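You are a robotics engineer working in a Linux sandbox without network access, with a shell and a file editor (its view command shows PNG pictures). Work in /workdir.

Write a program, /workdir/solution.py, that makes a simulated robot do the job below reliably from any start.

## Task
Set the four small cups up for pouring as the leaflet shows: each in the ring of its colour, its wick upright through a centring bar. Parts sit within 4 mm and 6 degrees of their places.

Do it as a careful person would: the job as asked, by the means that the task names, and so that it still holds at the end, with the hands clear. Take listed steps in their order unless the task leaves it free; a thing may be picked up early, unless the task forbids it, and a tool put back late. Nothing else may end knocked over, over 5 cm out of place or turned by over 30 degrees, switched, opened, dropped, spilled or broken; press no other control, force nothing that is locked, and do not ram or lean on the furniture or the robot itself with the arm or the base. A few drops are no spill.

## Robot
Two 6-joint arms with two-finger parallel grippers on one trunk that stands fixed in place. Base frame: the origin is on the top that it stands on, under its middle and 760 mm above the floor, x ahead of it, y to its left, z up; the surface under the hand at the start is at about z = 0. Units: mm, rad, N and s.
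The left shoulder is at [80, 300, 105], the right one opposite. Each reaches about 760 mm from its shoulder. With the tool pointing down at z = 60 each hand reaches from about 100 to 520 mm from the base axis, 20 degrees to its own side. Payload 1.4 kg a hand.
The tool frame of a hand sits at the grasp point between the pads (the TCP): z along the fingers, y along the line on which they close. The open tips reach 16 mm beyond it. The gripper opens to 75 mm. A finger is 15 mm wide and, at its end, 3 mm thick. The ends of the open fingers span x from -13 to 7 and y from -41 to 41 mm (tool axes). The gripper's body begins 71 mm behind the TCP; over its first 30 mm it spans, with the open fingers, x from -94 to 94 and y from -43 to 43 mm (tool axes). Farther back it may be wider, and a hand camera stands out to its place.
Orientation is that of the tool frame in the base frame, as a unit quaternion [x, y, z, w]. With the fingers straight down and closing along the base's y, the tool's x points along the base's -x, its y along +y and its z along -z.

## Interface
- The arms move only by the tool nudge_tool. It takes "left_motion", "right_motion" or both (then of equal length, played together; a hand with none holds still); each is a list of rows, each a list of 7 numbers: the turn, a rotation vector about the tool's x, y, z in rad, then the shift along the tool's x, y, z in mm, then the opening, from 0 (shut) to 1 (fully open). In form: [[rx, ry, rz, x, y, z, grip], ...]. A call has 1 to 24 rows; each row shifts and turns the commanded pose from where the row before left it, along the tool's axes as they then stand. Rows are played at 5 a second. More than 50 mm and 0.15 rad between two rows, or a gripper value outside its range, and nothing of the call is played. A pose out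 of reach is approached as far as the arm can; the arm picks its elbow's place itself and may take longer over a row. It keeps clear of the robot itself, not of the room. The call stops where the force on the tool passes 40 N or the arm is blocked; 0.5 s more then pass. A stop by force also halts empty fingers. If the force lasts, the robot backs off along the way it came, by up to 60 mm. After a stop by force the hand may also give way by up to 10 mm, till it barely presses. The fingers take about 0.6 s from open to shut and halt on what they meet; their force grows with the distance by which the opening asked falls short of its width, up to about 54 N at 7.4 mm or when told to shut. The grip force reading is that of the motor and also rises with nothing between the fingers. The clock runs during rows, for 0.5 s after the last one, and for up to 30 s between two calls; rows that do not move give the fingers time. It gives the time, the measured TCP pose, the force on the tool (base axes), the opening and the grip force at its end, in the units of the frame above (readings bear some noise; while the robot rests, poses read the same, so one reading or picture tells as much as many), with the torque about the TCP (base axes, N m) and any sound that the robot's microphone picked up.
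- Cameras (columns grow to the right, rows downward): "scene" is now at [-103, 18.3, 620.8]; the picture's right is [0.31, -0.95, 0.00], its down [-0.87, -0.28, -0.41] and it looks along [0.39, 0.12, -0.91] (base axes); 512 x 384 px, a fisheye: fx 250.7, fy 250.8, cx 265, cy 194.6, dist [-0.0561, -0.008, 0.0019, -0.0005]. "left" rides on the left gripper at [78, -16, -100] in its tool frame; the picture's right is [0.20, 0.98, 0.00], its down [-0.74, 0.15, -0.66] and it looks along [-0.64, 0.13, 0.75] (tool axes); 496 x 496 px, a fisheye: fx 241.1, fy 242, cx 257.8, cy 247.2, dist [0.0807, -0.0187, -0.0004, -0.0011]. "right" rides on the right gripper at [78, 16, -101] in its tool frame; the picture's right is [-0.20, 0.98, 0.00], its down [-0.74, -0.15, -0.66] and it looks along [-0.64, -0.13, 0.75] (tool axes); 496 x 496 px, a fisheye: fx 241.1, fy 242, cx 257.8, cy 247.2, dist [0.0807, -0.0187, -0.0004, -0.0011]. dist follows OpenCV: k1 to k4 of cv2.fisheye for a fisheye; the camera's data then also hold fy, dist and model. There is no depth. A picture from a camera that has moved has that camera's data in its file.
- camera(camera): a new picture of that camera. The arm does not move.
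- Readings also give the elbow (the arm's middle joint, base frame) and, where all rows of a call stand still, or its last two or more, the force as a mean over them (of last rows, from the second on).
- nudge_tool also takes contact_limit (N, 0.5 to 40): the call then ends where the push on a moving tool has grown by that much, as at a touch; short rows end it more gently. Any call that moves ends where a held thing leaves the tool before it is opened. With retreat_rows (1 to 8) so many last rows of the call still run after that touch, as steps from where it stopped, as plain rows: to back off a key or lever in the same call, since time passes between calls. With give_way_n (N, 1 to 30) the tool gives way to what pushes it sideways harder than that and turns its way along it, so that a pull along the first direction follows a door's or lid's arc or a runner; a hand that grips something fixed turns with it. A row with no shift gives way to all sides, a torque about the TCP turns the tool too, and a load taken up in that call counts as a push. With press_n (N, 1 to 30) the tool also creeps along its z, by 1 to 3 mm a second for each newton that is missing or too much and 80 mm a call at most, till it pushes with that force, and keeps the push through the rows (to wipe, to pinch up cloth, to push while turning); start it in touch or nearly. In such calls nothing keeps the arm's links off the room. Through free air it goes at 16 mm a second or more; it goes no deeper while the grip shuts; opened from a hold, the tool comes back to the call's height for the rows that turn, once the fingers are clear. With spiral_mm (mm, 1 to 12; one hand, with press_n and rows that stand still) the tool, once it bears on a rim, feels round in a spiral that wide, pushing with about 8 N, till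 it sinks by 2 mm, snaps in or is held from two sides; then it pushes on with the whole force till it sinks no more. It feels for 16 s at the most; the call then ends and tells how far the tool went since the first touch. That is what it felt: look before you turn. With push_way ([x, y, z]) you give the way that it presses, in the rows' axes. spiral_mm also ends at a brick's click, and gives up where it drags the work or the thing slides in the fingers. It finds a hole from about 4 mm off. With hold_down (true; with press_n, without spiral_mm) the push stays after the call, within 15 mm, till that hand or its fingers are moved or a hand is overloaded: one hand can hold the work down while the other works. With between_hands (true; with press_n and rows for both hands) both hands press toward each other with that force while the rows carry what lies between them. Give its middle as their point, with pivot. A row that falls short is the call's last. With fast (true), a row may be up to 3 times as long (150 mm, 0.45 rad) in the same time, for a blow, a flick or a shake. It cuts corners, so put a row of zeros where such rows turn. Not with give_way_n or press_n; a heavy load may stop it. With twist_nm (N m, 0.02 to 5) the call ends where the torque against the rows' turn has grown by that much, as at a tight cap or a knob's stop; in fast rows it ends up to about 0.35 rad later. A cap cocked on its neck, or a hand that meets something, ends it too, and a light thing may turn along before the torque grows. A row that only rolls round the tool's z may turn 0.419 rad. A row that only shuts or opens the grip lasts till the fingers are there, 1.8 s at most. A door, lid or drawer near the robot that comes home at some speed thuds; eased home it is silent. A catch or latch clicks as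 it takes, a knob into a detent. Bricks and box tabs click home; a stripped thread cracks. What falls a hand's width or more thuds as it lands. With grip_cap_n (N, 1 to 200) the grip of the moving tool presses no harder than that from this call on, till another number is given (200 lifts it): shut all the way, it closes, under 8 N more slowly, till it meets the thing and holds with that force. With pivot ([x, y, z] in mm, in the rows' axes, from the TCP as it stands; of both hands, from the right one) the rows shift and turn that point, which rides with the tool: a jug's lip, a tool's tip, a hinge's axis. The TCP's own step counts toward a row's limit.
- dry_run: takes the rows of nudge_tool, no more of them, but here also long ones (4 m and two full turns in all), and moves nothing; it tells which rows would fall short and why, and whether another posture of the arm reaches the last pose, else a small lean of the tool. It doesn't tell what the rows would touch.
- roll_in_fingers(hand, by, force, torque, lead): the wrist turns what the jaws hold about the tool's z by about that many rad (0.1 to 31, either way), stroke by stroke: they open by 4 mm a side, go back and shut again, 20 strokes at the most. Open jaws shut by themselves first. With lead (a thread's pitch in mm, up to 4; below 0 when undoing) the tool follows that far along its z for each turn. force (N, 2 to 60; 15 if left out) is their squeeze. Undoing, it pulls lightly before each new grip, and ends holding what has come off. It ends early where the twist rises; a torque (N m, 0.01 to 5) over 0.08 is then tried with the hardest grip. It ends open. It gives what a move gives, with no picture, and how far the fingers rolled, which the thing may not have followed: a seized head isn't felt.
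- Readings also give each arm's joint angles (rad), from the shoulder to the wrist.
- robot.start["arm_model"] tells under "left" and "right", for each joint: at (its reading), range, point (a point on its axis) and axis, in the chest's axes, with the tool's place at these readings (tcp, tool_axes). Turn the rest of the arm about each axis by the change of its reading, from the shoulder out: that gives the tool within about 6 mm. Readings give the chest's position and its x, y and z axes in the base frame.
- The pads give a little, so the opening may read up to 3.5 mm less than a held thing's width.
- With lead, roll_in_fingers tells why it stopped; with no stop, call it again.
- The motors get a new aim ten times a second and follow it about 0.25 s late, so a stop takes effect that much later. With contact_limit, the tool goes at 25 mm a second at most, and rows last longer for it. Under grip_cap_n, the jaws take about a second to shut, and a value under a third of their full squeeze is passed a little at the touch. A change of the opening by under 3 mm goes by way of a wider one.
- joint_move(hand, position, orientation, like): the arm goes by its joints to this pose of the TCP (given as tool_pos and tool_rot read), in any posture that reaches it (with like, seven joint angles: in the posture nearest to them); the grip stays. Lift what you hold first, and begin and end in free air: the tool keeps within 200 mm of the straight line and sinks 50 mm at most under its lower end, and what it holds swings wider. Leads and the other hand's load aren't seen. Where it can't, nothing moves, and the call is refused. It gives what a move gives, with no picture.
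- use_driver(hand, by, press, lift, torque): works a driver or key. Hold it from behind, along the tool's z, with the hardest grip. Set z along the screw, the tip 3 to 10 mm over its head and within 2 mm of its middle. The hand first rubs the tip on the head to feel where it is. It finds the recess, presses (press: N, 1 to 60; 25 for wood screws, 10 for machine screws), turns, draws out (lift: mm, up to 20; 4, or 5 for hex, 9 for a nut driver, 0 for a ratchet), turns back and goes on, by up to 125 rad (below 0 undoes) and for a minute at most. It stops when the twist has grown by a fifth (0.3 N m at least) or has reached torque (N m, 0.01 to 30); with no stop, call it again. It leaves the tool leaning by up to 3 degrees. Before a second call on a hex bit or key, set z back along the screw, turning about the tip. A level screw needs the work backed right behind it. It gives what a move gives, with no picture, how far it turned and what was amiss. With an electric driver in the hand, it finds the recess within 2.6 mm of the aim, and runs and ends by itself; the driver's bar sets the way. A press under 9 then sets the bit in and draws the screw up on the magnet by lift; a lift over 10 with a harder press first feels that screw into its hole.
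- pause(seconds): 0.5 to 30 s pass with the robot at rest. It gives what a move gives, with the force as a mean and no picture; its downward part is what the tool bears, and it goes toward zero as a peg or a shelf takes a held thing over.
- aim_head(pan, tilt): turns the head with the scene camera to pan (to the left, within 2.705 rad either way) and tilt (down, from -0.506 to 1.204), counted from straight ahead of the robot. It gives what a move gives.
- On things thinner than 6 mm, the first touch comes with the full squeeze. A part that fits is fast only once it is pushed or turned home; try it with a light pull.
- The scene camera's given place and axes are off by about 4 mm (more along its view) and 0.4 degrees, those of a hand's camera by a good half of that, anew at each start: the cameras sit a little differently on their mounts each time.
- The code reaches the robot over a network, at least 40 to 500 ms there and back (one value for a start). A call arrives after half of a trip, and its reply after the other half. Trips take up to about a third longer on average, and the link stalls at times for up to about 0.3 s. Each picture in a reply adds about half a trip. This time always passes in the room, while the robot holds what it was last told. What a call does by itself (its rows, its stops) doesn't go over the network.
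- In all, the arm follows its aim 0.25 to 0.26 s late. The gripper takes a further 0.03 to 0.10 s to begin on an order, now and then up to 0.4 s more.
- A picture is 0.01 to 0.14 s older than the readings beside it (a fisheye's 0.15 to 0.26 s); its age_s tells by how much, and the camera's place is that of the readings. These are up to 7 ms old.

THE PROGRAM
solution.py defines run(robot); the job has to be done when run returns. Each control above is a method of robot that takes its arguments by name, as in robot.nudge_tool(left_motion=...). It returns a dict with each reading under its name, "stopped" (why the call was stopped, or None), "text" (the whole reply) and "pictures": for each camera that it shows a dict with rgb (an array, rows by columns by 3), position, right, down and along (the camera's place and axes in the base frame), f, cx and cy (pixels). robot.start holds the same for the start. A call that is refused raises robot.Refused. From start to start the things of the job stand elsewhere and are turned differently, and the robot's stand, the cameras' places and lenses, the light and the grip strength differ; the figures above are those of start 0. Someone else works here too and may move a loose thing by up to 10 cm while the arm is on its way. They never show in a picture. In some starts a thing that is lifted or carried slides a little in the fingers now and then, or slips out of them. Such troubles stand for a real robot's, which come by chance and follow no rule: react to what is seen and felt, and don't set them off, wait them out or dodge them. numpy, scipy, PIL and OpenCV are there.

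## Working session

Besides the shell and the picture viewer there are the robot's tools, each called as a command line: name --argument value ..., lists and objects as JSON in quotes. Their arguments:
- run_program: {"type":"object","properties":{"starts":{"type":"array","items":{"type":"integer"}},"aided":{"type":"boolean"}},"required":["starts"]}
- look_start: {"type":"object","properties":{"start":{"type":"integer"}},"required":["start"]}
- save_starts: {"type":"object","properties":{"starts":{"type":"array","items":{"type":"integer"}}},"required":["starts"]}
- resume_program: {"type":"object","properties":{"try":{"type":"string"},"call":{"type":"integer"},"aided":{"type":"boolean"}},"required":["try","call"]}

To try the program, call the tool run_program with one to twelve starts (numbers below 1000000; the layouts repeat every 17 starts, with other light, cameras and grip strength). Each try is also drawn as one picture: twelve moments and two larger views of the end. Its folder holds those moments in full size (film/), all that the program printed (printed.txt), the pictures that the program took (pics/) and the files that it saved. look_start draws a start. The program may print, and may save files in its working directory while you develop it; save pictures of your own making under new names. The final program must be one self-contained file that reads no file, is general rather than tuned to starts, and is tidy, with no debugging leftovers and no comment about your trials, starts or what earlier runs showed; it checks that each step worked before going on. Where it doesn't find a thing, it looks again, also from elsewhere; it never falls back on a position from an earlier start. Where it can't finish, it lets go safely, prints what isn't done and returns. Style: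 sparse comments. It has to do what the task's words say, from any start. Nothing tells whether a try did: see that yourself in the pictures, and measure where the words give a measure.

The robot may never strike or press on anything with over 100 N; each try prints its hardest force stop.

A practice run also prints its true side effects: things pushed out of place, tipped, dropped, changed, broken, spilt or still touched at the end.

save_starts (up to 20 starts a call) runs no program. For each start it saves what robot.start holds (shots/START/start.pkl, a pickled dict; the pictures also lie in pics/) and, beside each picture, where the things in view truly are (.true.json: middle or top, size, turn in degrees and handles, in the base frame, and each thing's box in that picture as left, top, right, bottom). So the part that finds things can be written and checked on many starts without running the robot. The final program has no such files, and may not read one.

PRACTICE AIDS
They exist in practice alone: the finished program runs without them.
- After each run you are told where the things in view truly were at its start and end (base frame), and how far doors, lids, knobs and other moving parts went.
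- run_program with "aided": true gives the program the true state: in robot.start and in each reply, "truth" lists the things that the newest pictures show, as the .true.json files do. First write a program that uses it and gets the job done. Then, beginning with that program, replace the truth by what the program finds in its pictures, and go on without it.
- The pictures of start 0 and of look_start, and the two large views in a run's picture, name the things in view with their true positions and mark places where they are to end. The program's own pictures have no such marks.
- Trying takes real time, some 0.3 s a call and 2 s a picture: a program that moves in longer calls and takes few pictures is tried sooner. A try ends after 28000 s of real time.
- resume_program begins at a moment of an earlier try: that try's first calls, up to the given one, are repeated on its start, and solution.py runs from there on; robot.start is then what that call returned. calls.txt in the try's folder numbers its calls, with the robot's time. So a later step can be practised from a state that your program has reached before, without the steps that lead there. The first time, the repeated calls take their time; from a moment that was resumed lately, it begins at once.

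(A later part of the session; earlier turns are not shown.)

```bash
cd /workdir; cat src/c_things.py src/d_arm.py | tail -c +29001; cat src/e_room.py src/f_world.py
```

```text
# ---------------------------------------------------------------- height maps

CELL, CORNER, CELLS = 2.0, np.array([-200.0, -950.0]), np.array([500, 950])


def lookup(heights, P):
    i = np.clip(((P[..., :2] - CORNER) / CELL + 0.5).astype(int), 0, CELLS - 1)
    return heights[i[..., 0], i[..., 1]]


def raster(parts, floor):
    """A height map of convex parts, each painted over the earlier ones at the height of its top."""
    heights = np.full(CELLS, floor, np.float32)
    for P in parts:
        outline = cv2.convexHull(np.int32(np.round((P[:, 1::-1] - CORNER[::-1]) / CELL * 16)))
        cv2.fillConvexPoly(heights, outline, float(P[:, 2].max()), shift=4)
    return heights


def disc(radius):
    return cv2.getStructuringElement(cv2.MORPH_ELLIPSE, (2 * radius + 1,) * 2)


def clutter_in(view, known):
    """How high unknown things may rise. The table is what no sharp edge in the view cuts off from a known thing."""
    view = view.without([thing.outline for thing in known], 4)
    smooth = np.log(cv2.medianBlur(cv2.morphologyEx(view.rgb, cv2.MORPH_CLOSE, disc(1)), 5) + 15)
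    slope = np.hypot(*(np.linalg.norm(cv2.Sobel(smooth, -1, k, 1 - k), axis=-1) for k in (0, 1))) / 8
    edges = cv2.dilate(np.uint8((slope > 0.06) & (view.open > 0)), disc(5))
    regions = cv2.connectedComponents(1 - edges, connectivity=4)[1]
    u, v = np.int32(np.clip(view.project(np.array([thing.centre for thing in known])), 0, np.array(edges.shape[::-1]) - 1)).T
    odd = 1 - cv2.dilate(np.uint8(np.isin(regions, regions[v, u]) & (regions > 0)), disc(6))
    odd = np.float32(cv2.morphologyEx(odd, cv2.MORPH_OPEN, disc(2)))
    P = grid(*[CORNER[k] + CELL * np.arange(0, CELLS[k], 2) for k in (0, 1)], [0])
    inside = [view.probe(odd, P + z * Z)[0] > 0.5 for z in range(0, 300, 15)]
    heights = 15 * np.cumprod(inside, 0).sum(0).reshape(CELLS // 2)
    return cv2.dilate(np.float32(heights).repeat(2, 0).repeat(2, 1), disc(3))


def way_up(T):
    """The direction nearest to straight up in which the fingers slide off what is between them."""
    return unit(Z - T[..., 2, 1, None] * T[..., :3, 1])


class Room:
    """What a hand has to keep clear of."""

    def __init__(self, parts, floor, clutter):
        heights = raster(sorted(parts, key=lambda P: P[:, 2].max()), floor)
        self.low = floor + BOARD_TOP + 3
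        self.near, self.wide, self.far = (cv2.dilate(heights, disc(radius)) for radius in (1, 3, 8))
        self.clutter = clutter

    def intrusion(self, P):
        return (lookup(self.clutter, P) > np.maximum(P[..., 2], 0)).mean(-1)

    def rate(self, arm, tools, opening, hover, slant):
        """Costs of tool poses: infinite out of reach, in collision or with the jaws slanted by more than slant."""
        flat = tools.reshape(-1, 4, 4)
        costs = np.full(len(flat), np.inf)
        fit = np.flatnonzero((flat[:, 2, 2] < -0.25) & (np.abs(flat[:, 2, 1]) < np.sin(np.radians(slant))))
        if len(fit):
            q, margin = arm.solve(flat[fit])
            margin = np.minimum(margin, arm.solve(shift(hover * way_up(flat[fit])) @ flat[fit])[1])
            fit, q, margin = fit[margin > 0], q[margin > 0], margin[margin > 0]
        parts = hand_parts(arm.hand, opening)
        fingers, hand = np.vstack(parts[:2]), np.vstack(parts[2:])
        for first in range(0, len(fit), 1000):
            some = slice(first, first + 1000)
            T = flat[fit[some]]
            P, Q = apply(T, fingers), np.hstack([apply(T, hand), arm.knuckle(q[some])])
            gap = np.minimum((P[..., 2] - lookup(self.near, P)).min(1), (Q[..., 2] - lookup(self.wide, Q)).min(1) - 7)
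            P = np.hstack([P, Q])
            beside = lookup(self.far, P)
            reach = np.linalg.norm((T[:, :3, 3] - arm.chain.base)[:, :2], axis=1)
            cost = (np.minimum(40 * (ramp(beside - P[..., 2], -12, 0) * (beside > self.low)).mean(1), 2.5)
                    + 30 * self.intrusion(P) + 2 * ramp(-gap, -1, 2)
                    + 1.5 * (ramp(-margin[some], -0.12, 0) + ramp(reach, 500, 600))
                    + (angle(T[:, :3, 2], -Z) / 42) ** 3 + 3 * np.abs(T[:, 2, 1]) + 0.25 * np.abs(q[some, 5]))
            costs[fit[some]] = np.where(gap > -2.5, cost, np.inf)
        return costs.reshape(tools.shape[:-2])
# ---------------------------------------------------------------- what is where

AHEAD = np.array([250.0, 0, 0])


class World:
    """The things of the job, where they were last seen, and the search for them in pictures."""

    def __init__(self, bases):
        self.rng = np.random.default_rng(0)
        self.bases = np.array(bases)
        self.jig, self.boards = Jig(), []
        self.cups, self.wicks, self.bars = [Cup(c) for c in RINGS], [Wick() for _ in RINGS], [Bar() for _ in RINGS]
        self.stages = self.cups, self.wicks, self.bars
        self.loose = self.cups + self.wicks + self.bars
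        self.clutter = self.depth = np.zeros(CELLS, np.float32)
        self.held, self.shunned = None, []
        # The table's height as the hand last saw it; the arms' remaining errors make it vary from place to place.
        self.floor = 0.0

    def known(self, *besides):
        return [thing for thing in (self.jig, *self.boards, *self.loose)
                if thing.T is not None and thing is not self.held and thing not in besides]

    def seated(self, ring):
        return [thing for thing in self.loose if thing.ring == ring]

    def place(self, thing, ring):
        return self.jig.T @ shift(self.jig.rings[ring] + thing.place)

    def off_place(self, thing, ring):
        return np.linalg.norm(thing.centre - apply(self.place(thing, ring), thing.middle))

    def on_jig(self, thing):
        return (np.abs(apply(inv(self.jig.T), thing.centre)[:2]) < JIG_HALF).all()

    def in_cup(self, thing):
        return thing in self.wicks and any(cup.ring and self.off_place(thing, cup.ring) < CUP_MOUTH for cup in self.cups)

    def move_jig(self, T):
        for thing in self.known(self.jig, *self.boards):
            if self.on_jig(thing):
                thing.T = T @ inv(self.jig.T) @ thing.T
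        self.jig.T = T

    def map_clutter(self, view):
        self.clutter = clutter_in(view, self.known())
        self.depth = CELL * cv2.distanceTransform(np.uint8(self.clutter > 0), cv2.DIST_L2, 3)

    def settler(self, thing):
        """A function that lowers or lifts poses of a thing until it touches what is below."""
        parts = []
        if thing in self.loose:
            parts = [apply(slab.T, slab.hull * [0.97, 0.97, 1]) for slab in (*self.boards, self.jig)]
            parts += [apply(self.jig.T, at + circle(16) * (POCKET_R + 2) - POCKET * Z) for at in self.jig.rings.values()]
            for cup in self.cups:
                if cup.ring and cup is not thing:
                    parts += [cup.outline, apply(cup.T, circle(16) * (CUP_MOUTH - 4) + CUP_FLOOR * Z)]
        ground = raster(parts, self.floor)

        def settle(T):
            P = apply(T, thing.hull)
            return shift((lookup(ground, P) - P[..., 2]).max(-1)[..., None] * Z) @ T
        return settle

    def toward(self, thing, view):
        """A view without what stands between the camera and a thing."""
        far = np.linalg.norm(thing.centre - view.eye) if thing in self.loose else np.inf
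        others = [other for other in self.known(thing) if other.sure and other.outline[:, 2].max() > thing.outline[:, 2].min() + 3]
        around = [other for other in others if np.linalg.norm((other.centre - thing.centre)[:2]) < 20 and far < np.inf]
        view = view.without([other.outline for other in others
                             if other not in around and np.linalg.norm(other.centre - view.eye) < far])
        view.holes = [(apply(self.jig.T, at), POCKET_R + 1) for at in self.jig.rings.values()] * (thing in self.cups)
        if thing in self.wicks:
            view = view.without([apply(other.T, P) for other in around if other in self.cups for P in Cup.bead], 1)
            view.holes = [(apply(other.T, CUP_H * Z), CUP_MOUTH - 1) for other in around if other in self.cups]
            view.holes += [(apply(other.T, BAR_H * Z), 5) for other in around if other in self.bars]
        if thing in self.cups:
            view = view.without([other.outline for other in around if other in self.bars])
        return view

    def refine(self, thing, views, T):
        """The edge fit of a resting thing; where that is middling, also of the poses that look much the same."""
        fit = self.fit_resting(thing, views, T)
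        others = [self.fit_resting(thing, views, fit.T @ R) for R in thing.lookalikes if 0.3 < fit.support < 0.66]
        return max([fit, *others], key=lambda each: each.support + 0.06 * (each is fit))

    def fit_resting(self, thing, views, T):
        """An edge fit, tried again level if it is nearly so."""
        fit = fit_one(thing, views, T, np.array([8, 8, 2.5, 4, 4, 6]))
        ups = thing.rests[:, 2, :3] if isinstance(thing, Bar) else thing.rests[:1, 2, :3]
        up = ups[np.argmin(angle(ups, fit.T[2, :3]))]
        tilt = angle(up, fit.T[2, :3])
        if tilt > (24 if isinstance(thing, Bar) else 14):
            return fit
        level = about(apply(fit.T, thing.middle), align(spin(fit.T, up), Z)) @ fit.T
        drop, ray = (self.settler(thing)(level) - level)[2, 3], level[:3, 3] - views[-1].eye
        settled = shift(ray * drop / ray[2]) @ level
        if isinstance(thing, Wick) and abs(drop) < 16:
            return fit_one(thing, views, settled, np.array([6, 6, 0.3, 1.2, 1.2, 5]), reaches=(4, 3, 2, 2))
        for T in [settled] * bool(abs(drop) < 5) + [level]:
            other = fit_one(thing, views, T, np.array([6, 6, 1.5, 0.5, 0.5, 5]), reaches=(4, 3, 2, 2))
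            if other.support > fit.support - (0.08 if tilt < 4.5 else 0.05):
                return other
        return other if tilt < 4.5 else fit

    def plausible(self, P):
        """Whether loose things can be at these points: within reach, and neither on the robot nor deep in clutter."""
        reach = np.linalg.norm(P[..., None, :] - self.bases, axis=-1).min(-1)
        return (reach < 580) & (reach > 55) & (np.linalg.norm(P[..., :2], axis=-1) > 55) & (lookup(self.depth, P) < 60)

    def chances(self, thing, P):
        """How likely a thing is at points: near where it was last seen, or on the board for its kind."""
        board = self.boards[0 if thing in self.cups else -1].centre if self.boards else AHEAD
        last = board if thing.T is None else thing.centre
        return sum(share * np.exp(-np.linalg.norm(P - at, axis=-1) / 100) for share, at in ((1, last), (0.2, board)))

    def candidates(self, thing, view, near, radius):
        """Distinct poses at which a thing may lie, with their scores, best first."""
        settle = self.settler(thing)
        T = propose(thing, view, near, radius, self.rng, settle, 12000)
        if thing in self.loose:
            T = T[self.plausible(apply(T, thing.middle))]
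        if not len(T):
            return []
        T, scores = climb(thing, [view], T, thing.spread, self.rng, settle)
        centres, found = apply(T, thing.middle), []
        for i in range(len(T)):
            if all(np.linalg.norm(centres[i] - centres[j]) > 12 or T[i, :3, 2] @ T[j, :3, 2] < 0.9 for j in found):
                found.append(i)
        return [(T[i], scores[i]) for i in found]

    def search(self, thing, view, near, radius, leeway=0.0):
        """Looks for a loose thing round a point, leaving out those that are accounted for."""
        others = [other for other in self.known(thing) if other.sure or other is self.jig and not thing.tries]
        view = view.without([other.outline for other in others
                             if type(other) is type(thing) or not (other.ring or other in self.wicks)])
        view.holes = [(apply(cup.T, CUP_H * Z), CUP_MOUTH - 3) for cup in self.cups if cup.ring and thing in self.wicks]
        guesses = self.candidates(thing, view, near, radius)
        if thing.T is not None:
            guesses.append((thing.T, thing.score(view, thing.T[None])[0]))
        guesses = [(T, score) for T, score in guesses if score > thing.least_score * (1 - 2 * leeway)]
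        best, thing.sure = -leeway, False
        for T, score in sorted(guesses, key=lambda guess: thing.doubt(view, guess[0]) - guess[1])[:6]:
            fit = self.refine(thing, [view], T)
            merit = fit.support + 0.6 * score - thing.doubt(view, fit.T) - thing.least_merit
            if (merit > best and fit.support > thing.least_support + 0.04 and fit.seen > 0.5
                    and self.plausible(apply(fit.T, thing.middle))):
                best, thing.T, thing.sure, thing.vague = merit, fit.T, True, merit < 0.1
        return thing.sure

    def nudged(self, thing, views, T):
        """The best coarse pose of a thing that lies as at T, up to a finger's width away."""
        x = self.rng.normal(size=(1500, 6)) * [7, 7, 2, 0.5, 0.5, 3]
        x[::3, 3:5] *= 30 if self.on_jig(thing) else 1
        tries = about(T[:3, 3], pose(np.radians(x[:, 3:]), x[:, :3])) @ T
        return climb(thing, views, tries, np.array([2, 2, 0.5, 1, 1, 2]), self.rng, keep=10, rounds=5)[0][0]

    def track(self, thing, *views, leeway=0.0, guesses=()):
        """Updates a thing that lies about where it was, or is guessed to be; says whether it does."""
        views, guesses = [self.toward(thing, view) for view in views], [*guesses, thing.T]
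        fits = [self.refine(thing, views, T) for T in (*guesses, self.nudged(thing, views, guesses[0]))]
        fit = max(fits, key=lambda fit: fit.support + 0.04 * (fit is fits[0]))
        good = fit.support > thing.least_support - leeway and fit.seen > 0.45
        if good:
            thing.T = fit.T
        return good

    def level(self, view, point):
        """Takes the table's height at a point from the nearest board."""
        for board in sorted(self.boards, key=lambda board: np.linalg.norm(board.centre - point))[:1]:
            fit = fit_one(board, [self.toward(board, view)], board.T, np.array([8, 8, 3, 1, 1, 2]),
                          reaches=(16, 12, 8, 6, 4, 3, 2, 2))
            if fit.support > 0.45 and fit.seen > 0.2:
                height = apply(fit.T, np.clip(apply(inv(fit.T), point), -200, 200) * [1, 1, 0])[2]
                self.floor = np.clip(height - BOARD_TOP, -12, 12)
                board.T = shift(fit.T[:3, 3]) @ turn(Z, heading(fit.T[:3, 0]))
        for board in self.boards:
            board.T[2, 3] = self.floor + BOARD_TOP

    def track_jig(self, view):
        """Fits the jig with the cups that sit in it, and searches for it if it has been moved."""
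        def attempt(T):
            sights = [(self.jig, np.eye(4), self.toward(self.jig, view))]
            sights += [(cup, inv(self.jig.T) @ self.place(cup, cup.ring), self.toward(cup, view)) for cup in self.cups if cup.ring]
            fit = fit_edges(sights, T, np.array([3, 3, 1.5, 0.4, 0.4, 1]))
            return fit.T if fit.support > 0.4 and fit.seen > 0.1 else None

        before = self.jig.T
        T = attempt(before)
        if T is None:
            for guess, _ in self.candidates(self.jig, view, before[:3, 3], 160)[:2]:
                self.move_jig(guess)
                T = attempt(guess) if T is None else T
        self.move_jig(before if T is None else T)
        return T is not None

    def shows(self, view, thing):
        upper = thing.outline[thing.outline[:, 2] >= thing.centre[2]]
        return np.linalg.norm(thing.centre - view.eye) < 350 and self.toward(thing, view).probe("pale", upper)[1].mean() > 0.5

    def judge(self, thing, ring, views):
        """Whether views show a thing in its place in a ring, and a bar with the wick through it."""
        views = [view for view in views if self.shows(view, thing)][-thing.sides - 1:]
        if len(views) < thing.sides:
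            return False
        guesses = [self.place(thing, ring)] if self.off_place(thing, ring) > 3 else []
        thing.sure = self.track(thing, *views, leeway=0.07, guesses=guesses)
        miss = inv(self.place(thing, ring)) @ thing.T
        turned = thing in self.bars and abs(miss[1, 0]) > np.sin(np.radians(4.5))
        placed = thing.sure and self.off_place(thing, ring) < (5 if thing in self.cups else 3.2) and angle(miss[:3, 2], Z) < 4.5
        thing.ring = ring if placed and not turned else None
        if not thing.ring or thing not in self.bars:
            return bool(thing.ring)
        wick = min(self.wicks, key=lambda wick: self.off_place(wick, ring))
        T = shift((thing.centre - wick.centre) * [1, 1, 0]) @ wick.T
        stub = fit_one(Stub(), [self.toward(wick, view) for view in views], T, np.ones(6), reaches=(3, 2, 2))
        wick.ring = ring if stub.support > 0.35 else None
        return bool(wick.ring)

    def refresh(self, view, *besides):
        """Updates the things off the jig that a view shows from close by."""
        for thing in self.known(*besides):
            if (thing.sure and not self.on_jig(thing) and np.linalg.norm(thing.centre - view.eye) < 350
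                    and view.probe("pale", thing.outline)[1].mean() > 0.3):
                self.track(thing, view)
```

```bash
cd /workdir; cat src/g_plan.py; head -230 src/h_job.py
```

```text
# ---------------------------------------------------------------- planning

Plan = namedtuple("Plan", "cost arm tool outcome final")
STAY_PRICE = 3.0


def apart(A, B):
    """How far two poses differ, in mm at the hand's size."""
    return np.linalg.norm((A - B)[..., :3, :] * [60, 60, 60, 1], axis=(-1, -2))


class Planner:
    """Chooses arms and grasps that take a thing to its place, if need be by way of stays on the boards."""

    def __init__(self, world, arms, thing, ring):
        self.world, self.arms, self.thing, self.ring = world, arms, thing, ring
        self.stays = self.floor = None

    def room(self, arm, ring=None):
        besides = self.thing, *[other for other in self.world.seated(ring) if ring and isinstance(self.thing, Bar)]
        return room_for(arm, self.world, besides)

    def rate(self, arm, poses, grasps, releasing, ring=None, lax=False):
        """Tool poses and their costs by pose, turn and grasp. Lax allows for a grip that is not quite as planned."""
        tools = (poses[:, None] @ self.thing.turns)[:, :, None] @ grasps
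        hover = 16 if lax else min(self.thing.hover, 45) if ring else 30
        opening, slant = (self.thing.parting, 60 + 4 * lax) if releasing else (self.thing.opening, 21)
        return tools, self.room(arm, ring).rate(arm, shift(4 * lax * Z) @ tools, opening, hover, slant)

    def finishing(self, arm, grasps):
        if self.ring is None:
            return np.full(len(grasps), np.inf)
        return self.rate(arm, self.world.place(self.thing, self.ring)[None], grasps, True, self.ring)[1].min((0, 1))

    def work_out_stays(self):
        """Poses to let go at, the resting poses they lead to, the cost from there on, and that of getting there."""
        thing, settle = self.thing, self.world.settler(self.thing)
        room, self.floor = self.room(self.arms[0]), self.world.floor
        spots = np.vstack([apply(board.T, grid([-52, 0, 52], [-81, -27, 27, 81], [0])) for board in self.world.boards])
        own = [thing.centre for board in self.world.boards if (abs(apply(inv(board.T), thing.centre)[:2]) < BOARD_HALF - 40).all()]
        berth = grid(*[np.linspace(-thing.berth, thing.berth, 7)] * 2, [0])
        spots = [spot for spot in (*spots, *own) if (lookup(room.far, spot + berth) < room.low).all()]
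        if not spots:
            raise Setback("no room on the boards")
        poses = shift(spots)[:, None, None] @ np.array(thing.stays) @ shift(-thing.middle)
        releases, outcomes = np.swapaxes(settle(poses.reshape(-1, 2, 4, 4)), 0, 1)
        releases[:, 2, 3] += 5 * (angle(releases[:, :3, 2], outcomes[:, :3, 2]) > 1)
        leave, take = (np.array([self.rate(arm, T, thing.grasps, releasing)[1].min(1) for arm in self.arms])
                       for T, releasing in ((releases, True), (outcomes, False)))
        onward = np.array([self.finishing(arm, thing.grasps) for arm in self.arms])
        for _ in range(3):
            values = STAY_PRICE + (take + thing.prices + (onward[:, None] if self.ring else 0)).min((0, 2))
            onward = np.minimum(onward, (leave + values[:, None]).min(1))
        self.stays = releases, outcomes, values, onward

    def pick(self, like=None):
        """The best grasp of the thing as it lies, with a liking for that of an earlier plan and none for failed ones."""
        thing, plans = self.thing, []
        T = thing.squared(thing.T)
        grounding = shift(np.clip((self.world.settler(thing)(T) - T)[2, 3], -10, 10) * Z)
        for (k, arm), (skew, price) in product(enumerate(self.arms), thing.skews):
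            tools, costs = self.rate(arm, (grounding @ T)[None], thing.grasps @ skew, False)
            tools = inv(grounding) @ tools
            costs = costs + thing.prices + price + (self.stays[3][k] if self.stays else self.finishing(arm, thing.grasps))
            for tried in thing.tries:
                costs += 2 * ramp(-apart(tools, tried), -40, -10)
            if like:
                costs += (arm is not like.arm) + np.minimum(np.linalg.norm(tools[..., :3, :3] - like.tool[:3, :3], axis=(-1, -2)) * 2, 1)
            best = np.unravel_index(np.argmin(costs), costs.shape)
            plans.append(Plan(costs[best], arm, tools[best], tools[best] @ inv(thing.grasps[best[2]]), False))
        plan = min(plans, key=lambda plan: plan.cost)
        if plan.cost > STAY_PRICE + 2 and not self.stays:
            self.work_out_stays()
            return self.pick(like)
        return plan

    def put(self, arm, seat, like=None):
        """The best tool pose to let go at, for a thing that sits in the fingers at seat."""
        options = [(self.world.place(self.thing, self.ring)[None],) * 2 + (np.zeros(1), self.ring)] if self.ring else []
        if self.stays:
            releases, outcomes = shift((self.world.floor - self.floor) * Z) @ np.array(self.stays[:2])
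            far, *snags = (np.linalg.norm(outcomes[:, :2, 3] - at[:2], axis=1) for at in (arm.tool[:3, 3], *self.world.shunned))
            values = self.stays[2] + far / 400 + 5 * (np.array([far + 70, *snags]) < 70).any(0)
            options.append((releases, outcomes, values, None))
            # What has turned in the fingers may have to be let go of on an edge.
            for tip in (-25, 22, 44):
                tipped = self.world.settler(self.thing)(releases @ about(self.thing.middle, turn(Y, tip)))
                options.append((shift(5 * Z) @ tipped, outcomes, values + 4 + abs(tip) / 10, None))
        plan = Plan(np.inf, arm, None, None, False)
        for releases, outcomes, values, ring in options:
            tools, costs = self.rate(arm, releases, inv(seat)[None], True, ring, lax=True)
            costs = costs + values[:, None, None]
            if like:
                costs += np.minimum(np.linalg.norm((tools - like.tool)[..., :3, :] * [2, 2, 2, 0.02], axis=(-1, -2)), 1.5)
            best = np.unravel_index(np.argmin(costs), costs.shape)
            if costs[best] < plan.cost:
                plan = Plan(costs[best], arm, tools[best], outcomes[best[0]], bool(ring))
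        if plan.cost > STAY_PRICE + 2 and not self.stays:
            self.work_out_stays()
            return self.put(arm, seat, like)
        return plan


def room_for(arm, world, besides=()):
    """The room as one arm finds it: the things, the mast, both arms' bases and the other arm."""
    parts = [thing.outline for thing in world.known(*besides)] + arm.other.outline(arm.other.home)
    parts += [circle(16) * 28 + 110 * Z, circle(16) * 50 + 14 * Z]
    for base in world.bases:
        parts += [base + circle(16) * 38 + [8, 0, 140], base + box((-38, -102, 0), (38, 102, 8), 300)]
    return Room(parts, world.floor, world.clutter)
# ---------------------------------------------------------------- the job

HIGH, CRUISE = 50, 110
MOST_STEPS, MOST_SETBACKS = 70, 30


class Job:
    def __init__(self, robot):
        self.robot = robot
        self.arms = left, right = [Arm(robot, hand) for hand in HANDS]
        left.other, right.other = right, left
        self.world = World([arm.chain.base for arm in self.arms])
        self.head_error = np.eye(4)
        self.busy = right
        self.planner = self.seat = self.taken = None
        self.snags = self.setbacks = 0
        self.doubted = set()

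    # ------------------------------------------------------------ moving

    @property
    def pivot(self):
        """The point about which the tool may lean; a wick's tab must not swing into its cup's wall."""
        return self.seat[:3, 3] if self.world.held in self.world.wicks else np.zeros(3)

    def travel(self, arm, target, height=0, opening=None):
        """Takes the hand up, across and down to a height above a tool pose, as low as is safe."""
        if arm is not self.busy:
            self.park()
            self.busy, arm.adrift = arm, True
        held = self.world.held
        down = arm.ascent(target, np.r_[np.linspace(0, height, 6), height + np.arange(10, 240, 10)], self.pivot)
        if not len(down):
            raise Setback(f"out of the {arm.hand} arm's reach")
        down = down[min(5, len(down) - 1):]
        now, goal = arm.tool, arm.chain.forward(down[0])
        if apart(shift((now - goal)[2, 3] * Z) @ goal, now) < 25:
            return arm.move((arm.line(goal), 18), opening=opening)
        up = np.vstack([arm.joints, arm.ascent(now, np.arange(10, 240, 10), self.pivot)])
        room = room_for(arm, self.world)
        points = np.vstack(hand_parts(arm.hand, opening or arm.width))[::2]
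        if held:
            points = np.vstack([points, apply(self.seat, held.hull)])
        t, levels = np.linspace(0, 1, 25)[:, None], np.arange(min(now[2, 3], goal[2, 3], 280), 290, 10)

        def route(level, tuck, bow):
            i, j = (int(np.clip((level - T[2, 3]) / 10, 0, len(q) - 1)) for T, q in ((now, up), (goal, down)))
            across = up[i] + t * (down[j] - up[i])
            across += np.sin(np.pi * t) * (tuck * (arm.home - across) * (np.arange(6) > 0) + bow)
            T = arm.chain.forward(across)
            P = np.hstack([apply(T, points), arm.knuckle(across)])
            lack = (np.maximum(lookup(room.far, P) + 16, 0 if held else CRUISE) - P[..., 2]).max()
            clash = (lookup(room.near, P) - P[..., 2]).max() > 0 or arm.solve(T[2:-2])[1].min() < -0.06
            detour = (i + j) / 10 + 2 * tuck + 3 * np.linalg.norm(bow)
            return clash, detour + 0.3 * np.clip(lack, 0, 60) + 100 * room.intrusion(P).mean(), i, j, across

        routes = [route(level, tuck, np.zeros(6)) for level in levels for tuck in (0, 0.4, 0.8)]
        if all(clash or cost > 12 for clash, cost, *_ in routes):
            rng = self.world.rng
            routes += [route(rng.choice(levels), rng.random(), bow) for bow in rng.normal(size=(150, 6)) * 0.35]
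        clash, _, i, j, across = min(routes, key=lambda route: route[:2])
        if clash:
            arm.dare()
            raise Setback(f"no free way for the {arm.hand} arm")
        arm.move((up[1:i + 1], 25), (across, 30 if held else 42), (down[:j][::-1], 22), opening=opening)

    def visit(self, arm, q):
        """Takes a hand toward a viewpoint; if it does not get there, it can still look from where it is."""
        with suppress(Setback):
            self.travel(arm, arm.chain.forward(q), opening=FULL)

    def park(self):
        home = self.busy.chain.forward(self.busy.home)
        if apart(self.busy.tool, home) > 40:
            self.travel(self.busy, home, opening=FULL)

    def withdraw(self, arm, height, more=0):
        """Draws the hand off what is between the fingers, then lifts it some more."""
        T = arm.tool
        off = arm.rise(T, np.linspace(0, height, 7)[1:], way_up(T), self.pivot)
        if len(off):
            further = arm.ascent(arm.chain.forward(off[-1]), np.arange(10, more + 1, 10)) if more else []
            arm.move((off, 11), (further, 22))

    def approach(self, plan, lift, look, replan, opening=None):
        """Hovers high and then low over a planned pose, planning anew after each look, until the plan is steady."""
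        height = HIGH
        for count in range(7):
            if plan.cost == np.inf:
                break
            self.travel(plan.arm, plan.tool, lift(plan) + height, opening)
            look(plan)
            before, plan = plan, replan(plan)
            change = apart(plan.tool, before.tool) if plan.cost < np.inf and plan.arm is before.arm else np.inf
            if change < max(8, 3 * count + 3) and not height:
                return plan
            height = 0 if change < 25 else HIGH
        raise Setback("the hand finds no way in")

    # ------------------------------------------------------------ looking

    def overview(self):
        picture = self.robot.camera(camera="scene")["pictures"]["scene"]
        T = from_axes([picture[axis] for axis in ("right", "down", "along")], picture["position"])
        return View(picture, self.head_error @ T).without([P for arm in self.arms for P in arm.outline(arm.joints)])

    def viewpoints(self, arm, targets, farthest, past=(55, 0, 16), slant=55):
        """Joint angles of safe poses from which the hand's camera sees the targets, past a point of the tool."""
        rng, count = self.world.rng, len(targets)
        yaw, pitch, roll = rng.uniform([-70, -5, -60], [70, 60, 60], (count, 3)).T
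        sight = arm.mount[:3, 3] + rng.uniform(210, farthest, (count, 1)) * unit(past - arm.mount[:3, 3])
        tools = tool_pose(targets, heading(targets - arm.chain.base) + yaw, pitch, roll) @ shift(-sight)
        q, margin = arm.solve(tools)
        q, tools = q[margin > 0.1], tools[margin > 0.1]
        room, P = room_for(arm, self.world), apply(tools, np.vstack(hand_parts(arm.hand, FULL))[::2])
        safe = (P[..., 2] > np.maximum(lookup(room.far, P) + 30, CRUISE + 15)).all(1) & (room.intrusion(P) == 0)
        safe &= angle(spin(tools, sight[0] - arm.mount[:3, 3]), -Z) < slant
        return q[safe & (np.linalg.norm((tools[:, :3, 3] - arm.chain.base)[:, :2], axis=1) > 190)]

    def survey(self):
        """Finds the jig, the boards, the cups and the clutter from above."""
        world = self.world
        for arm in self.arms:
            for _ in range(3):
                with suppress(Setback):
                    arm.move((arm.ascent(arm.tool, np.linspace(10, 90, 9)), 20), (arm.home, 42))
                    break
        for pan, tilt in ((0, 1.0), (0.35, 1.15), (-0.35, 0.9)):
            self.robot.aim_head(pan=pan, tilt=tilt)
            view = self.overview()
            for T, score in world.candidates(world.jig, view, AHEAD, 450)[:1]:
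                if score > 0.3:
                    world.jig.T = fit_one(world.jig, [view], T, np.array([8, 8, 0.5, 0.2, 0.2, 4])).T
            if world.jig.T is not None:
                break
        else:
            raise Setback("the jig is nowhere to be seen")
        for board in (Board(), Board()):
            rest = view.without([thing.outline for thing in world.known()])
            for T, score in world.candidates(board, rest, AHEAD, 520)[:1]:
                board.T = fit_one(board, [rest], T, np.array([8, 8, 0.01, 0.01, 0.01, 3])).T
                world.boards += [board] * bool(score > 0.25)
        world.map_clutter(view)
        for cup in world.cups:
            world.search(cup, view, AHEAD, 700)
        world.boards.sort(key=lambda board: sum(np.linalg.norm(board.centre - cup.centre) for cup in world.cups if cup.sure))
        world.map_clutter(view)
        return view

    def calibrate(self):
        """Shows the jig to each hand's camera in unlike postures, and from that corrects the arms' readings."""
        world, shots = self.world, []
        for arm in self.arms:
            options = self.viewpoints(arm, np.tile(world.jig.centre, (2500, 1)), 400)
            if not len(options):
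                raise Setback(f"the {arm.hand} hand has no view of the jig")
            chosen = [options[np.argmin(np.abs(options - np.median(options, 0)).sum(1))]]
            views, shots = [], shots + [[]]
            while len(shots[-1]) < 7 and len(views) < 12:
                self.visit(arm, chosen[-1])
                whole, view = arm.look()
                views.append(whole.seen_from(MOUNTS[arm.hand]))
                x = world.rng.normal(size=(3000, 6)) * [22, 22, 10, 2, 2, 4]
                T = about(world.jig.centre, pose(np.radians(x[:, 3:]), x[:, :3])) @ world.jig.T
                T = climb(world.jig, [view], T, np.array([5, 5, 5, 2, 2, 2]), world.rng, keep=20)[0][0]
                fit = fit_one(world.jig, [view], T, np.array([30, 30, 30, 10, 10, 10]))
                if fit.support > 0.45 and fit.seen > 0.45:
                    shots[-1].append((arm.reading, arm.command, inv(view.T) @ fit.T, whitening(fit, view.eye)))
                unlike = np.linalg.norm((options[:, None] - chosen) * [1, 1.3, 1.3, 1.3, 1, 0.5], axis=-1)
                chosen.append(options[np.argmax(unlike.min(1))])
            if len(shots[-1]) < 3:
                raise Setback(f"the {arm.hand} hand's camera does not find the jig")
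            fit = fit_one(Fingers(), views, np.eye(4), np.array([2, 2, 2, 0.01, 0.01, 0.01]), reaches=(10, 10, 8, 6, 4, 3, 2, 2))
            if fit.support > 0.4:
                arm.mount = inv(fit.T) @ arm.mount
        self.head_error = calibrate(self.arms, shots, world.jig.T) @ inv(world.jig.T)
        for thing in world.known():
            thing.T = self.head_error @ thing.T

    def explore(self, wanted, looks=10):
        """Looks for things with the hands' cameras, each time where most is left to be seen."""
        world = self.world
        points = grid(np.arange(-20, 561, 40), np.arange(-680, 681, 40), [20])
        unseen = 1 - 0.9 * (lookup(world.clutter, points) > 100)
        leeway = 0.0
        for _ in range(looks):
            missing = [thing for thing in wanted if not thing.sure]
            if not missing:
                return
            interest = unseen * sum(world.chances(thing, points) for thing in missing)
            options = []
            for arm in self.arms:
                for q in self.viewpoints(arm, world.rng.choice(points, 700, p=interest / interest.sum()), 320):
                    c = apply(inv(arm.chain.forward(q)), points) - arm.mount[:3, 3]
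                    sight = (ramp(-np.linalg.norm(c, axis=1), -480, -270) * (np.abs(c[:, 1]) < 0.9 * c[:, 2])
                             * (np.abs(c[:, 0] + 0.17 * c[:, 2]) < 0.3 * c[:, 2]))
                    options.append((sight @ interest * (1 if arm is self.busy else 0.8), arm, q, sight))
            _, arm, q, sight = max(options, key=lambda option: option[0])
            unseen = unseen * (1 - 0.9 * sight)
            self.visit(arm, q)
            view = self.busy.look()[1]
            world.level(view, view.on_level(view.middle, 0))
            world.refresh(view)
            absent = set()
            for thing in missing:
                if thing.seed not in absent and not world.search(thing, view, view.eye, 450, leeway):
                    absent.add(thing.seed)
            if absent & set(RINGS):
                view = self.overview()
                for cup in missing:
                    if cup.seed in absent & set(RINGS):
                        world.search(cup, view, AHEAD, 700)
            if not any(thing.sure for thing in missing):
                leeway = min(leeway + 0.05, 0.2)

    def go_round(self, thing, eyes):
        """Takes a hand to where its camera sees a thing on the jig freely, and from a new side."""
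        target, options = thing.centre * [1, 1, 0] + (thing.outline[:, 2].max() - 12) * Z, []
        for arm in self.arms:
            q = self.viewpoints(arm, np.tile(target, (2500, 1)), 300, (45 if thing.slant < 50 else 5, 0, 16), 70)
            ways = apply(arm.chain.forward(q), arm.mount[:3, 3]) - target
            P = target + unit(ways)[:, None] * np.arange(45, 200, 8)[:, None]
            costs = (np.abs(angle(ways, Z) - thing.slant) / 7 + np.linalg.norm(ways, axis=1) / 100 + 1.2 * (arm is not self.busy)
                     + 3 * (lookup(room_for(arm, self.world).near, P) > P[..., 2]).any(1))
            for age, eye in enumerate(eyes[::-1]):
                costs += 3 * 0.5 ** age * np.cos(np.radians(heading(ways) - heading(eye - target))) ** 2
            options += [(cost, arm, joints) for cost, joints in zip(costs, q)]
        if options:
            self.visit(*min(options, key=lambda option: option[0])[1:])
```

```bash
cd /workdir; tail -n +231 src/h_job.py; cat dev/wrap.py; cat build.sh
```

```text
    def confirm(self, rings, here=True):
        """Looks from side after side until things are seen in their rings; says whether all are."""
        world, views, eyes = self.world, [], []
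        for _ in range(2 + len(rings) * next(iter(rings)).sides):
            if eyes or not here:
                self.go_round(next(iter(rings)), eyes)
            view, before = self.busy.look()[1], world.jig.T
            eyes.append(view.eye)
            if world.track_jig(view):
                views = [old.seen_from(world.jig.T @ inv(before) @ old.T) for old in views[-3:]] + [view]
                rings = {thing: ring for thing, ring in rings.items() if not world.judge(thing, ring, views)}
            if not rings:
                return True
        return False

    def find(self, thing, view):
        """Updates a thing from a close view, searching round about if it is not where it was."""
        world = self.world
        if world.on_jig(thing):
            world.track_jig(view)
        else:
            world.level(view, thing.centre)
        if world.in_cup(thing) or not thing.vague and world.track(thing, view):
            return
        if not world.search(thing, view, thing.centre, 140, 0.15):
            raise Setback(f"the {thing.name} is not where it was")

    def feel(self, arm, whole):
        """Updates how the held thing sits in the fingers; says whether the picture shows that plainly."""
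        world, thing = self.world, self.world.held
        if not arm.holds:
            raise Setback(f"the {thing.name} has left the fingers")
        view = whole.seen_from(arm.mount).without(hand_parts(arm.hand, arm.width)[:4], 1)
        if thing in world.cups:
            view = view.narrowed(np.clip((arm.width + 3) / (2 * CUP_MOUTH), 0.7, 1))
        slack = np.array([2, 0.5, 2, 1.5, 3, 1.5])
        fits = [fit_one(thing, [view], T, slack, pivot=8 * Z) for T in (self.seat, *shift(thing.shifts) @ self.taken)]
        fit = max(fits, key=lambda fit: fit.support)
        if fit.support < thing.least_support + 0.15:
            x = world.rng.normal(size=(3000, 6)) * [6, 0.4, 6, 1.5, 22, 1.5]
            T = about(8 * Z, pose(np.radians(x[:, 3:]), x[:, :3])) @ self.taken
            T = [*climb(thing, [view], T, np.array([2, 0.1, 2, 0.5, 4, 0.5]), world.rng, keep=12, rounds=6)[0][::4]]
            for guess in turn(Y, np.arange(-48, 49, 12)) @ self.taken:
                T.append(fit_one(thing, [view], guess, slack * [3, 2, 3, 2, 3, 2], pivot=8 * Z, reaches=(24, 18, 13, 9)).T)
            fits = [fit_one(thing, [view], guess, slack, pivot=8 * Z) for guess in T]
            slid = max(fits, key=lambda fit: fit.support * (apply(fit.T, thing.hull)[:, 2].min() < 9))
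            if slid.support > max(fit.support + 0.15, thing.least_support):
                fit, self.taken = slid, slid.T
        if fit.support > 0.7 * thing.least_support:
            self.seat = fit.T
        return fit.support > 0.75 * thing.least_support

    # ------------------------------------------------------------ handling

    def fetch(self, planner, plan):
        """Takes a thing and lifts it."""
        world, thing = self.world, planner.thing

        def lift(plan):
            return max(thing.outline[:, 2].max() - plan.tool[2, 3] + 26, 28)

        def look(plan):
            view = plan.arm.look()[1]
            self.find(thing, view)
            world.refresh(view, thing)

        plan = self.approach(plan, lift, look, planner.pick, FULL)
        arm, way = plan.arm, way_up(plan.tool)
        over = arm.chain.forward(arm.rise(plan.tool, np.linspace(0, lift(plan), 6), way)[-1])
        arm.move((arm.line(over), 10), opening=thing.opening)
        arm.aim(over, 8 * Z, 1.5)
        arm.move((arm.rise(plan.tool, np.linspace(0, lift(plan), 6), way)[::-1], 9))
        arm.aim(plan.tool, 8 * Z, 1.3)
        if thing in world.bars and arm.miss(plan.tool, 8 * Z)[2] > 6:
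            thing.vague = True
            raise Setback("the fingers have come down on something")
        self.doubted |= {ring for ring in RINGS if world.off_place(thing, ring) < 50}
        thing.ring, thing.vague = None, False
        arm.grip(*[0] * 7, grip_cap_n=thing.force)
        if not arm.holds:
            arm.grip(thing.opening)
            thing.sure = False
            raise Setback(f"the fingers missed the {thing.name}")
        self.seat = self.taken = shift(-apply(inv(arm.tool) @ plan.tool, 8 * Z)[1] * Y) @ inv(arm.tool) @ plan.outcome
        width = np.ptp(apply(inv(plan.tool) @ plan.outcome, thing.hull)[:, 1])
        if thing in world.bars and abs(arm.width - width) > 1.5:
            # Held askew, by its edges: it goes to the nearest flat spot first.
            planner = Planner(world, self.arms, thing, None)
        world.held, self.planner, self.snags = thing, planner, 0
        self.withdraw(arm, lift(plan) if thing.outline[:, 2].min() < world.floor + BOARD_TOP + 6 else 30)

    def lower(self, plan, top, bottom, aside=0):
        """Aims the held thing from a height over its planned pose and takes it down; returns the tool's aim there."""
        arm, foot, heights = plan.arm, self.seat[:3, 3], np.linspace(bottom, top, 9)
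        path = arm.rise(plan.tool, heights, Z if plan.final else way_up(plan.tool), foot, aside * ramp(heights, 0, 16)[:, None])
        if not len(path):
            raise Setback(f"out of the {arm.hand} arm's reach")
        arm.aim(arm.chain.forward(path[-1]), foot, 1.0)
        arm.move((path[::-1], 7))
        target = arm.chain.forward(path[0])
        if np.linalg.norm(arm.miss(target, foot) * [1, 1, 0.6]) > 7:
            self.doubted |= {self.planner.ring} if plan.final else set()
            raise Setback(f"the {self.world.held.name} has met something on its way down")
        return target

    def deliver(self):
        """Takes the held thing to its ring or to a stay, lets go and checks how it ended."""
        world, arm, planner, thing = self.world, self.busy, self.planner, self.world.held

        def lift(plan):
            return thing.hover if plan.final else 28

        def look(plan):
            whole, view = arm.look()
            plain = self.feel(arm, whole)
            view = view.without([apply(arm.tool @ self.seat, thing.hull)], 3)
            if not plan.final:
                world.level(view, plan.outcome[:3, 3])
            elif not world.track_jig(view):
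                raise Setback("the jig is not where it was")
            world.refresh(view)
            return plain

        self.feel(arm, arm.look()[0])
        plan = self.approach(planner.put(arm, self.seat), lift, look, lambda like: planner.put(arm, self.seat, like))
        if plan.final and thing in world.bars:
            # A bar is threaded on the wick, looked at again just over the rim, and not shifted once it lies on that.
            wick = min(world.wicks, key=lambda wick: world.off_place(wick, planner.ring))
            self.lower(plan, thing.hover, 8, (apply(wick.T, WICK_H * Z) - plan.outcome[:3, 3]) * [1, 1, 0])
            plain, before, plan = look(plan), plan, planner.put(arm, self.seat, plan)
            if not (plain and plan.final and apart(plan.tool, before.tool) < 12):
                self.doubted.add(planner.ring)
                raise Setback("the bar has not slid onto the wick")
            self.lower(plan, 7, -1)
        else:
            if angle((plan.tool @ self.seat)[:3, 2], plan.outcome[:3, 2]) > 15:
                # What is to tip over has to stand on its edge before the fingers open.
                plan = plan._replace(tool=shift(-7 * Z) @ plan.tool)
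            arm.aim(self.lower(plan, lift(plan), 0), self.seat[:3, 3], 1.2)
        arm.release(thing.parting)
        thing.T, world.held = plan.outcome, None
        self.withdraw(arm, max(thing.outline[:, 2].max() - arm.tool[2, 3] + 26, 28), 30)
        arm.grip(FULL)
        for each in self.arms:
            each.caution = CAUTION
        if not plan.final:
            self.find(thing, arm.look()[1])
        elif not self.confirm({thing: planner.ring}):
            self.doubted.add(planner.ring)

    def recover(self):
        """Frees the busy hand after a setback. What it can't deliver it takes to a stay, or else sets down."""
        world, arm, thing = self.world, self.busy, self.world.held
        if thing:
            thing.T, self.snags = arm.tool @ self.seat, self.snags + 1
            world.shunned.append(thing.centre)
            if self.snags == 2 or self.planner.ring in self.doubted and world.seated(self.planner.ring):
                self.planner = Planner(world, self.arms, thing, None)
            if arm.holds and self.snags < 4:
                return self.withdraw(arm, 30) if thing.outline[:, 2].min() < 85 else None
            drop = shift((world.settler(thing)(thing.T) - thing.T)[2, 3] * Z)
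            if arm.holds and drop[2, 3] < -2:
                with suppress(Setback):
                    arm.move((arm.line(drop @ arm.tool), 8))
            thing.T, thing.sure, world.held = drop @ thing.T, False, None
            arm.release(thing.opening)
        self.withdraw(arm, 40)

    # ------------------------------------------------------------ order of work

    def next_moves(self):
        """The things to move next with their rings, best first; no ring means: out of the way."""
        world = self.world
        for k, stage in enumerate(world.stages):
            free = [thing for thing in stage if not thing.ring]
            rings = [ring for ring in RINGS if not any(thing.ring == ring for thing in stage)]
            if not rings:
                continue
            self.explore(free)
            free, moves = [thing for thing in free if thing.sure], []
            for ring in rings:
                at = apply(world.jig.T, world.jig.rings[ring])
                blocking = {thing for thing in world.known() if thing.sure and (
                    any(thing in later for later in world.stages[k + 1:]) if thing.ring == ring else
                    not thing.ring and np.linalg.norm((thing.outline - at)[:, :2], axis=1).min() < CUP_MOUTH)}
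                far = np.linalg.norm(at - np.mean([thing.centre for thing in free] or [at], 0))
                moves += [((len(thing.tries) // 3, not blocking, -far, np.linalg.norm(thing.centre - at)), thing, ring)
                          for thing in free if blocking <= {thing} and getattr(thing, "colour", ring) == ring]
                moves += [((len(thing.tries) // 3, 2, -thing.centre[2], 0), thing, None)
                          for thing in blocking & set(world.bars) or blocking]
            if not moves:
                raise Setback("not found: " + ", ".join(thing.name for thing in stage if not thing.sure))
            return [move[1:] for move in sorted(moves, key=lambda move: move[0])]
        return []

    def step(self):
        """Does the next move, or checks the finished work; says whether more is to be done."""
        world = self.world
        if not world.held:
            moves = self.next_moves()
            if not moves:
                return not self.confirm({thing: thing.ring for thing in world.bars + world.cups}, False)
            for thing, ring in moves:
                if ring and world.off_place(thing, ring) < 25:
                    if angle(thing.T[:3, 2], Z) < 30 and (self.confirm({thing: ring}, False) or not thing.sure):
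                        return True
                    ring = None if thing in world.bars else ring
                elif ring in self.doubted and world.seated(ring):
                    self.doubted.remove(ring)
                    self.confirm({other: ring for other in world.seated(ring)[::-1]}, False)
                    return True
                planner = Planner(world, self.arms, thing, ring)
                plan = planner.pick()
                if plan.cost < np.inf:
                    break
            else:
                moves[0][0].sure = False
                for arm in self.arms:
                    arm.dare()
                raise Setback("no way to take the " + moves[0][0].name)
            try:
                self.fetch(planner, plan)
            finally:
                thing.tries += (plan.tool,)
        self.deliver()
        return True

    def work(self):
        view = self.survey()
        self.calibrate()
        self.explore(self.world.loose)
        self.world.map_clutter(view.seen_from(self.head_error @ view.T))
        for count in range(MOST_STEPS + 4):
            if not self.world.held and (count >= MOST_STEPS or self.setbacks > MOST_SETBACKS):
                return
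            try:
                if not self.step():
                    return
            except Setback as setback:
                print(setback)
                self.setbacks += 1
                with suppress(Setback):
                    self.recover()

    def clear_hands(self):
        for _ in range(3):
            with suppress(Setback):
                return self.park()


def run(robot):
    job = Job(robot)
    try:
        job.work()
    except Setback as setback:
        print(setback)
    job.clear_hands()
    undone = [thing.name for thing in job.world.loose if not thing.ring]
    print("not in place: " + ", ".join(undone) if undone else "all cups, wicks and bars are in place")
# ================= development logging only
import pickle as _pk, time as _tm, traceback as _tb
CHEAT = False; MAXCALLS = 900
np.set_printoptions(precision=1, suppress=True, linewidth=200)
_L = dict(calls=[], looks=[], fits=[]); _S = dict(n=0, t=0, job=None, truth=None); _TR = []
_NAMES = {'small casting cup': Cup, 'short waxed wick': Wick, 'wick centring bar': Bar}
def _say(*a): _TR.append(f"[{_S['n']:3d} {_S['t']:5.0f}] " + ' '.join(map(str, a)))
def _strip(r):
    r = dict(r); r['pictures'] = {k: {a: b for a, b in p.items() if a != 'rgb'} for k, p in (r.get('pictures') or {}).items()}
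    return r
class _Spy:
    def __init__(s, robot): s.r = robot; s.start = robot.start; s.Refused = robot.Refused
    def __getattr__(s, name):
        f = getattr(s.r, name)
        def call(**k):
            if _S['n'] > MAXCALLS: raise RuntimeError('dev call limit')
            reply = f(**k); _S['n'] += 1; _S['t'] = reply.get('time_s', _S['t']) or 0
            if name == 'camera': _S['truth'] = reply.get('truth')
            _L['calls'].append((name, k, _strip(reply)))
            if reply.get('stopped'): _say('!! STOPPED', reply['stopped'])
            for line in reply.get('text', '').split('\n'):
                if any(w in line.lower() for w in ('sound', 'short', 'heard', 'thud')) and 'waxed' not in line: _say('!! TEXT', line[:200])
            return reply
        return call
def _tag(t):
    w = _S['job'].world
    return t.name if isinstance(t, (Cup, Jig)) else t.name + str([x for x in (w.wicks, w.bars, w.boards, [t]) if t in x][0].index(t))
def _vs(t, T=None):
    T = t.T if T is None else T
    if T is None: return ''
    c = apply(T, t.middle); s = f'at {c} tilt {angle(T[:3, 2], Z):.0f} yaw {heading(T[:3, 0]):.0f}'
    tr = [x for x in _S['truth'] or [] if _NAMES.get(x['name']) is type(t) or (isinstance(t, Jig) and x['name'] == 'pouring jig')]
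    if tr:
        x = min(tr, key=lambda x: np.linalg.norm(np.array(x['centre']) - c))
        s += f" | err {c - x['centre'] - (14 * Z if isinstance(t, Jig) else 0)} true tilt {x.get('tilt')} yaw {x.get('yaw')}"
    return s
def _snap():
    j = _S['job']; w = j.world
    return dict(floor=w.floor, jig=w.jig.T, boards=[b.T for b in w.boards], loose=[(t.T, t.sure, t.ring) for t in w.loose],
                held=w.loose.index(w.held) if w.held else None, seat=j.seat, taken=j.taken)
def _hook(cls, name, before=None, after=None):
    f = getattr(cls, name)
    def g(*a, **k):
        if before: before(*a, **k)
        r = f(*a, **k)
        if after: after(r, *a, **k)
        return r
    setattr(cls, name, g)
_fe = fit_edges
def fit_edges(*a, **k):
    r = _S['fit'] = _fe(*a, **k); _S.setdefault('all', []).append(r); return r
def _last(): f = _S.get('fit'); return f'sup {f.support:.2f} seen {f.seen:.2f}' if f else ''
def _desc(p):
    if p.cost == np.inf: return 'no plan'
    q, m = p.arm.solve(p.tool)
    return f"{p.arm.hand} c{p.cost:.1f} {p.tool[:3, 3]} lean {angle(p.tool[:3, 2], -Z):.0f} j6 {np.degrees(q[4]):.0f} j7 {np.degrees(q[5]):.0f} m{m:.2f} final={p.final}"
_search = World.search
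def _cheat(s, t, view, near, radius):
    if isinstance(t, Cup) or not _S['truth']: return _search(s, t, view, near, radius)
    for x in sorted([x for x in _S['truth'] if _NAMES.get(x['name']) is type(t)], key=lambda x: np.linalg.norm(x['centre'] - near)):
        c = np.array(x['centre'], float)
        if np.linalg.norm(c - view.eye) > 420 or any(o.sure and type(o) is type(t) and np.linalg.norm(o.centre - c) < 14 for o in s.known(t)): continue
        Ts = [shift(c) @ turn(Z, x['yaw']) @ turn(a, x['tilt']) @ shift(-t.middle) for a in ((X, -X, Y, -Y) if x['tilt'] > 2 else (X,))]
        t.T = Ts[0]; v = s.toward(t, view)
        f = max([s.refine(t, [v], s.nudged(t, [v], T)) for T in Ts], key=lambda f: f.support)
        t.T, t.sure = (f.T if np.linalg.norm(apply(f.T, t.middle) - c) < 14 else Ts[0]), True
        return True
    return False
if CHEAT: World.search = _cheat
_hook(Job, '__init__', after=lambda r, s, *a: _S.update(job=s))
_hook(Arm, 'look', after=lambda r, s: _L['looks'].append(dict(n=_S['n'], hand=s.hand, tool=s.tool, mount=s.mount, width=s.width, errors=s.errors, reading=s.reading, command=s.command, truth=_S['truth'], **_snap())))
_hook(Job, 'overview', after=lambda r, s: _L['looks'].append(dict(n=_S['n'], hand='scene', T=r.T, joints=[a.joints for a in s.arms], truth=_S['truth'], **_snap())))
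_hook(World, 'refine', after=lambda r, *a: _S.update(fit=max(r, _S.get('best') or r, key=lambda f: f.support), best=max(r, _S.get('best') or r, key=lambda f: f.support)))
_hook(World, 'track', before=lambda *a, **k: _S.update(best=None), after=lambda r, s, t, v, *a, **k: _say('   track', _tag(t), bool(r), _last(), _vs(t)))
_hook(World, 'search', after=lambda r, s, t, *a: _say('   search', _tag(t), r, _vs(t) if r else ''))
_hook(World, 'level', after=lambda r, s, *a: _say('   level', f'{s.floor:.1f}', _last()))
_hook(World, 'track_jig', after=lambda r, s, v: _say('   jig', r, _last(), _vs(s.jig)))
_hook(Job, 'feel', before=lambda *a: _S.update(all=[]), after=lambda r, s, arm, v: _say('   feel', 'sup', *[f'{f.support:.2f}' for f in _S['all']], f'w {arm.width:.1f} seat {s.seat[:3, 3]} z {s.seat[:3, 2] * 100}', _vs(s.world.held, arm.tool @ s.seat)))
_hook(Job, 'fetch', before=lambda s, pl, p: _say('FETCH', _tag(pl.thing), '->', pl.ring, _desc(p), _vs(pl.thing)))
_hook(Job, 'deliver', before=lambda s: _say('DELIVER'), after=lambda r, s: _say('  => ring', s.planner.thing.ring, 'in jig', apply(inv(s.world.jig.T), s.planner.thing.T[:3, 3])))
_hook(World, 'judge', after=lambda r, s, t, ring, v: _say('   judge', _tag(t), r, t.ring, len(v), 'in jig', apply(inv(s.place(t, ring)), t.centre) - t.middle, _last()))
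_hook(Job, 'approach', after=lambda p, *a: _say('  approached', _desc(p)))
_hook(Job, 'explore', before=lambda s, w, *a: _say('EXPLORE', [_tag(t) for t in w if not t.sure]) if not all(t.sure for t in w) else 0)
_hook(Job, 'recover', before=lambda s, *a: _say('RECOVER', _tb.format_exc().strip().split('\n')[-1]))
_hook(Job, 'calibrate', after=lambda r, s: _say('CALIBRATED', _vs(s.world.jig), '\n', *[a.errors * 1000 for a in s.arms]))
_hook(Arm, 'move', after=lambda r, s, *a, **k: _L.setdefault('moves', []).append((_S['n'], s.hand, s.command, s.reading, s.gains.copy(), s.motors_for(np.atleast_2d([l for l in a if len(l[0])][-1][0])[-1]) if any(len(l[0]) for l in a) else None, s.motors)))
_hook(Arm, 'aim', after=lambda r, s, T, p, *a, **k: _say('   aimed', s.miss(T, p)))
_hook(Arm, 'grip', after=lambda r, s, *a, **k: _say('   grip', round(a[0]), f'w {s.width:.1f}', 'f', _L['calls'][-1][2].get(s.hand + '_gripper_force')))
_run = run; _print = print
def print(*a): _say('PRINT', *a); _S['last'] = a
def run(robot):
    t0 = _tm.process_time()
    try: _run(_Spy(robot))
    except BaseException: _print(_tb.format_exc()[-(30 if _S['n'] > MAXCALLS else 900):])
    _print(*_S.get('last', ''))
    _say('END cpu', _tm.process_time() - t0)
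    _L['start'] = _strip(robot.start); _L['end'] = _snap(); _L['clutter'] = np.uint8(_S['job'].world.clutter / 15)
    _pk.dump(_L, open('log.pkl', 'wb')); open('trace.txt', 'w').write('\n'.join(_TR) + '\n')
#!/bin/bash
# ./build.sh [final]  -> solution.py ; always refreshes dev/lib.py
cd /workdir
python - "$1" <<'P'
import glob,sys
s="\n\n\n".join(open(f).read().strip("\n") for f in sorted(glob.glob("src/?_*.py")))+"\n"
open("dev/lib.py","w").write(s)
if sys.argv[1]=="final": open("solution.py","w").write(s)
elif sys.argv[1]=="dev": open("solution.py","w").write(s+"\n\n"+open("dev/wrap.py").read())
P
```

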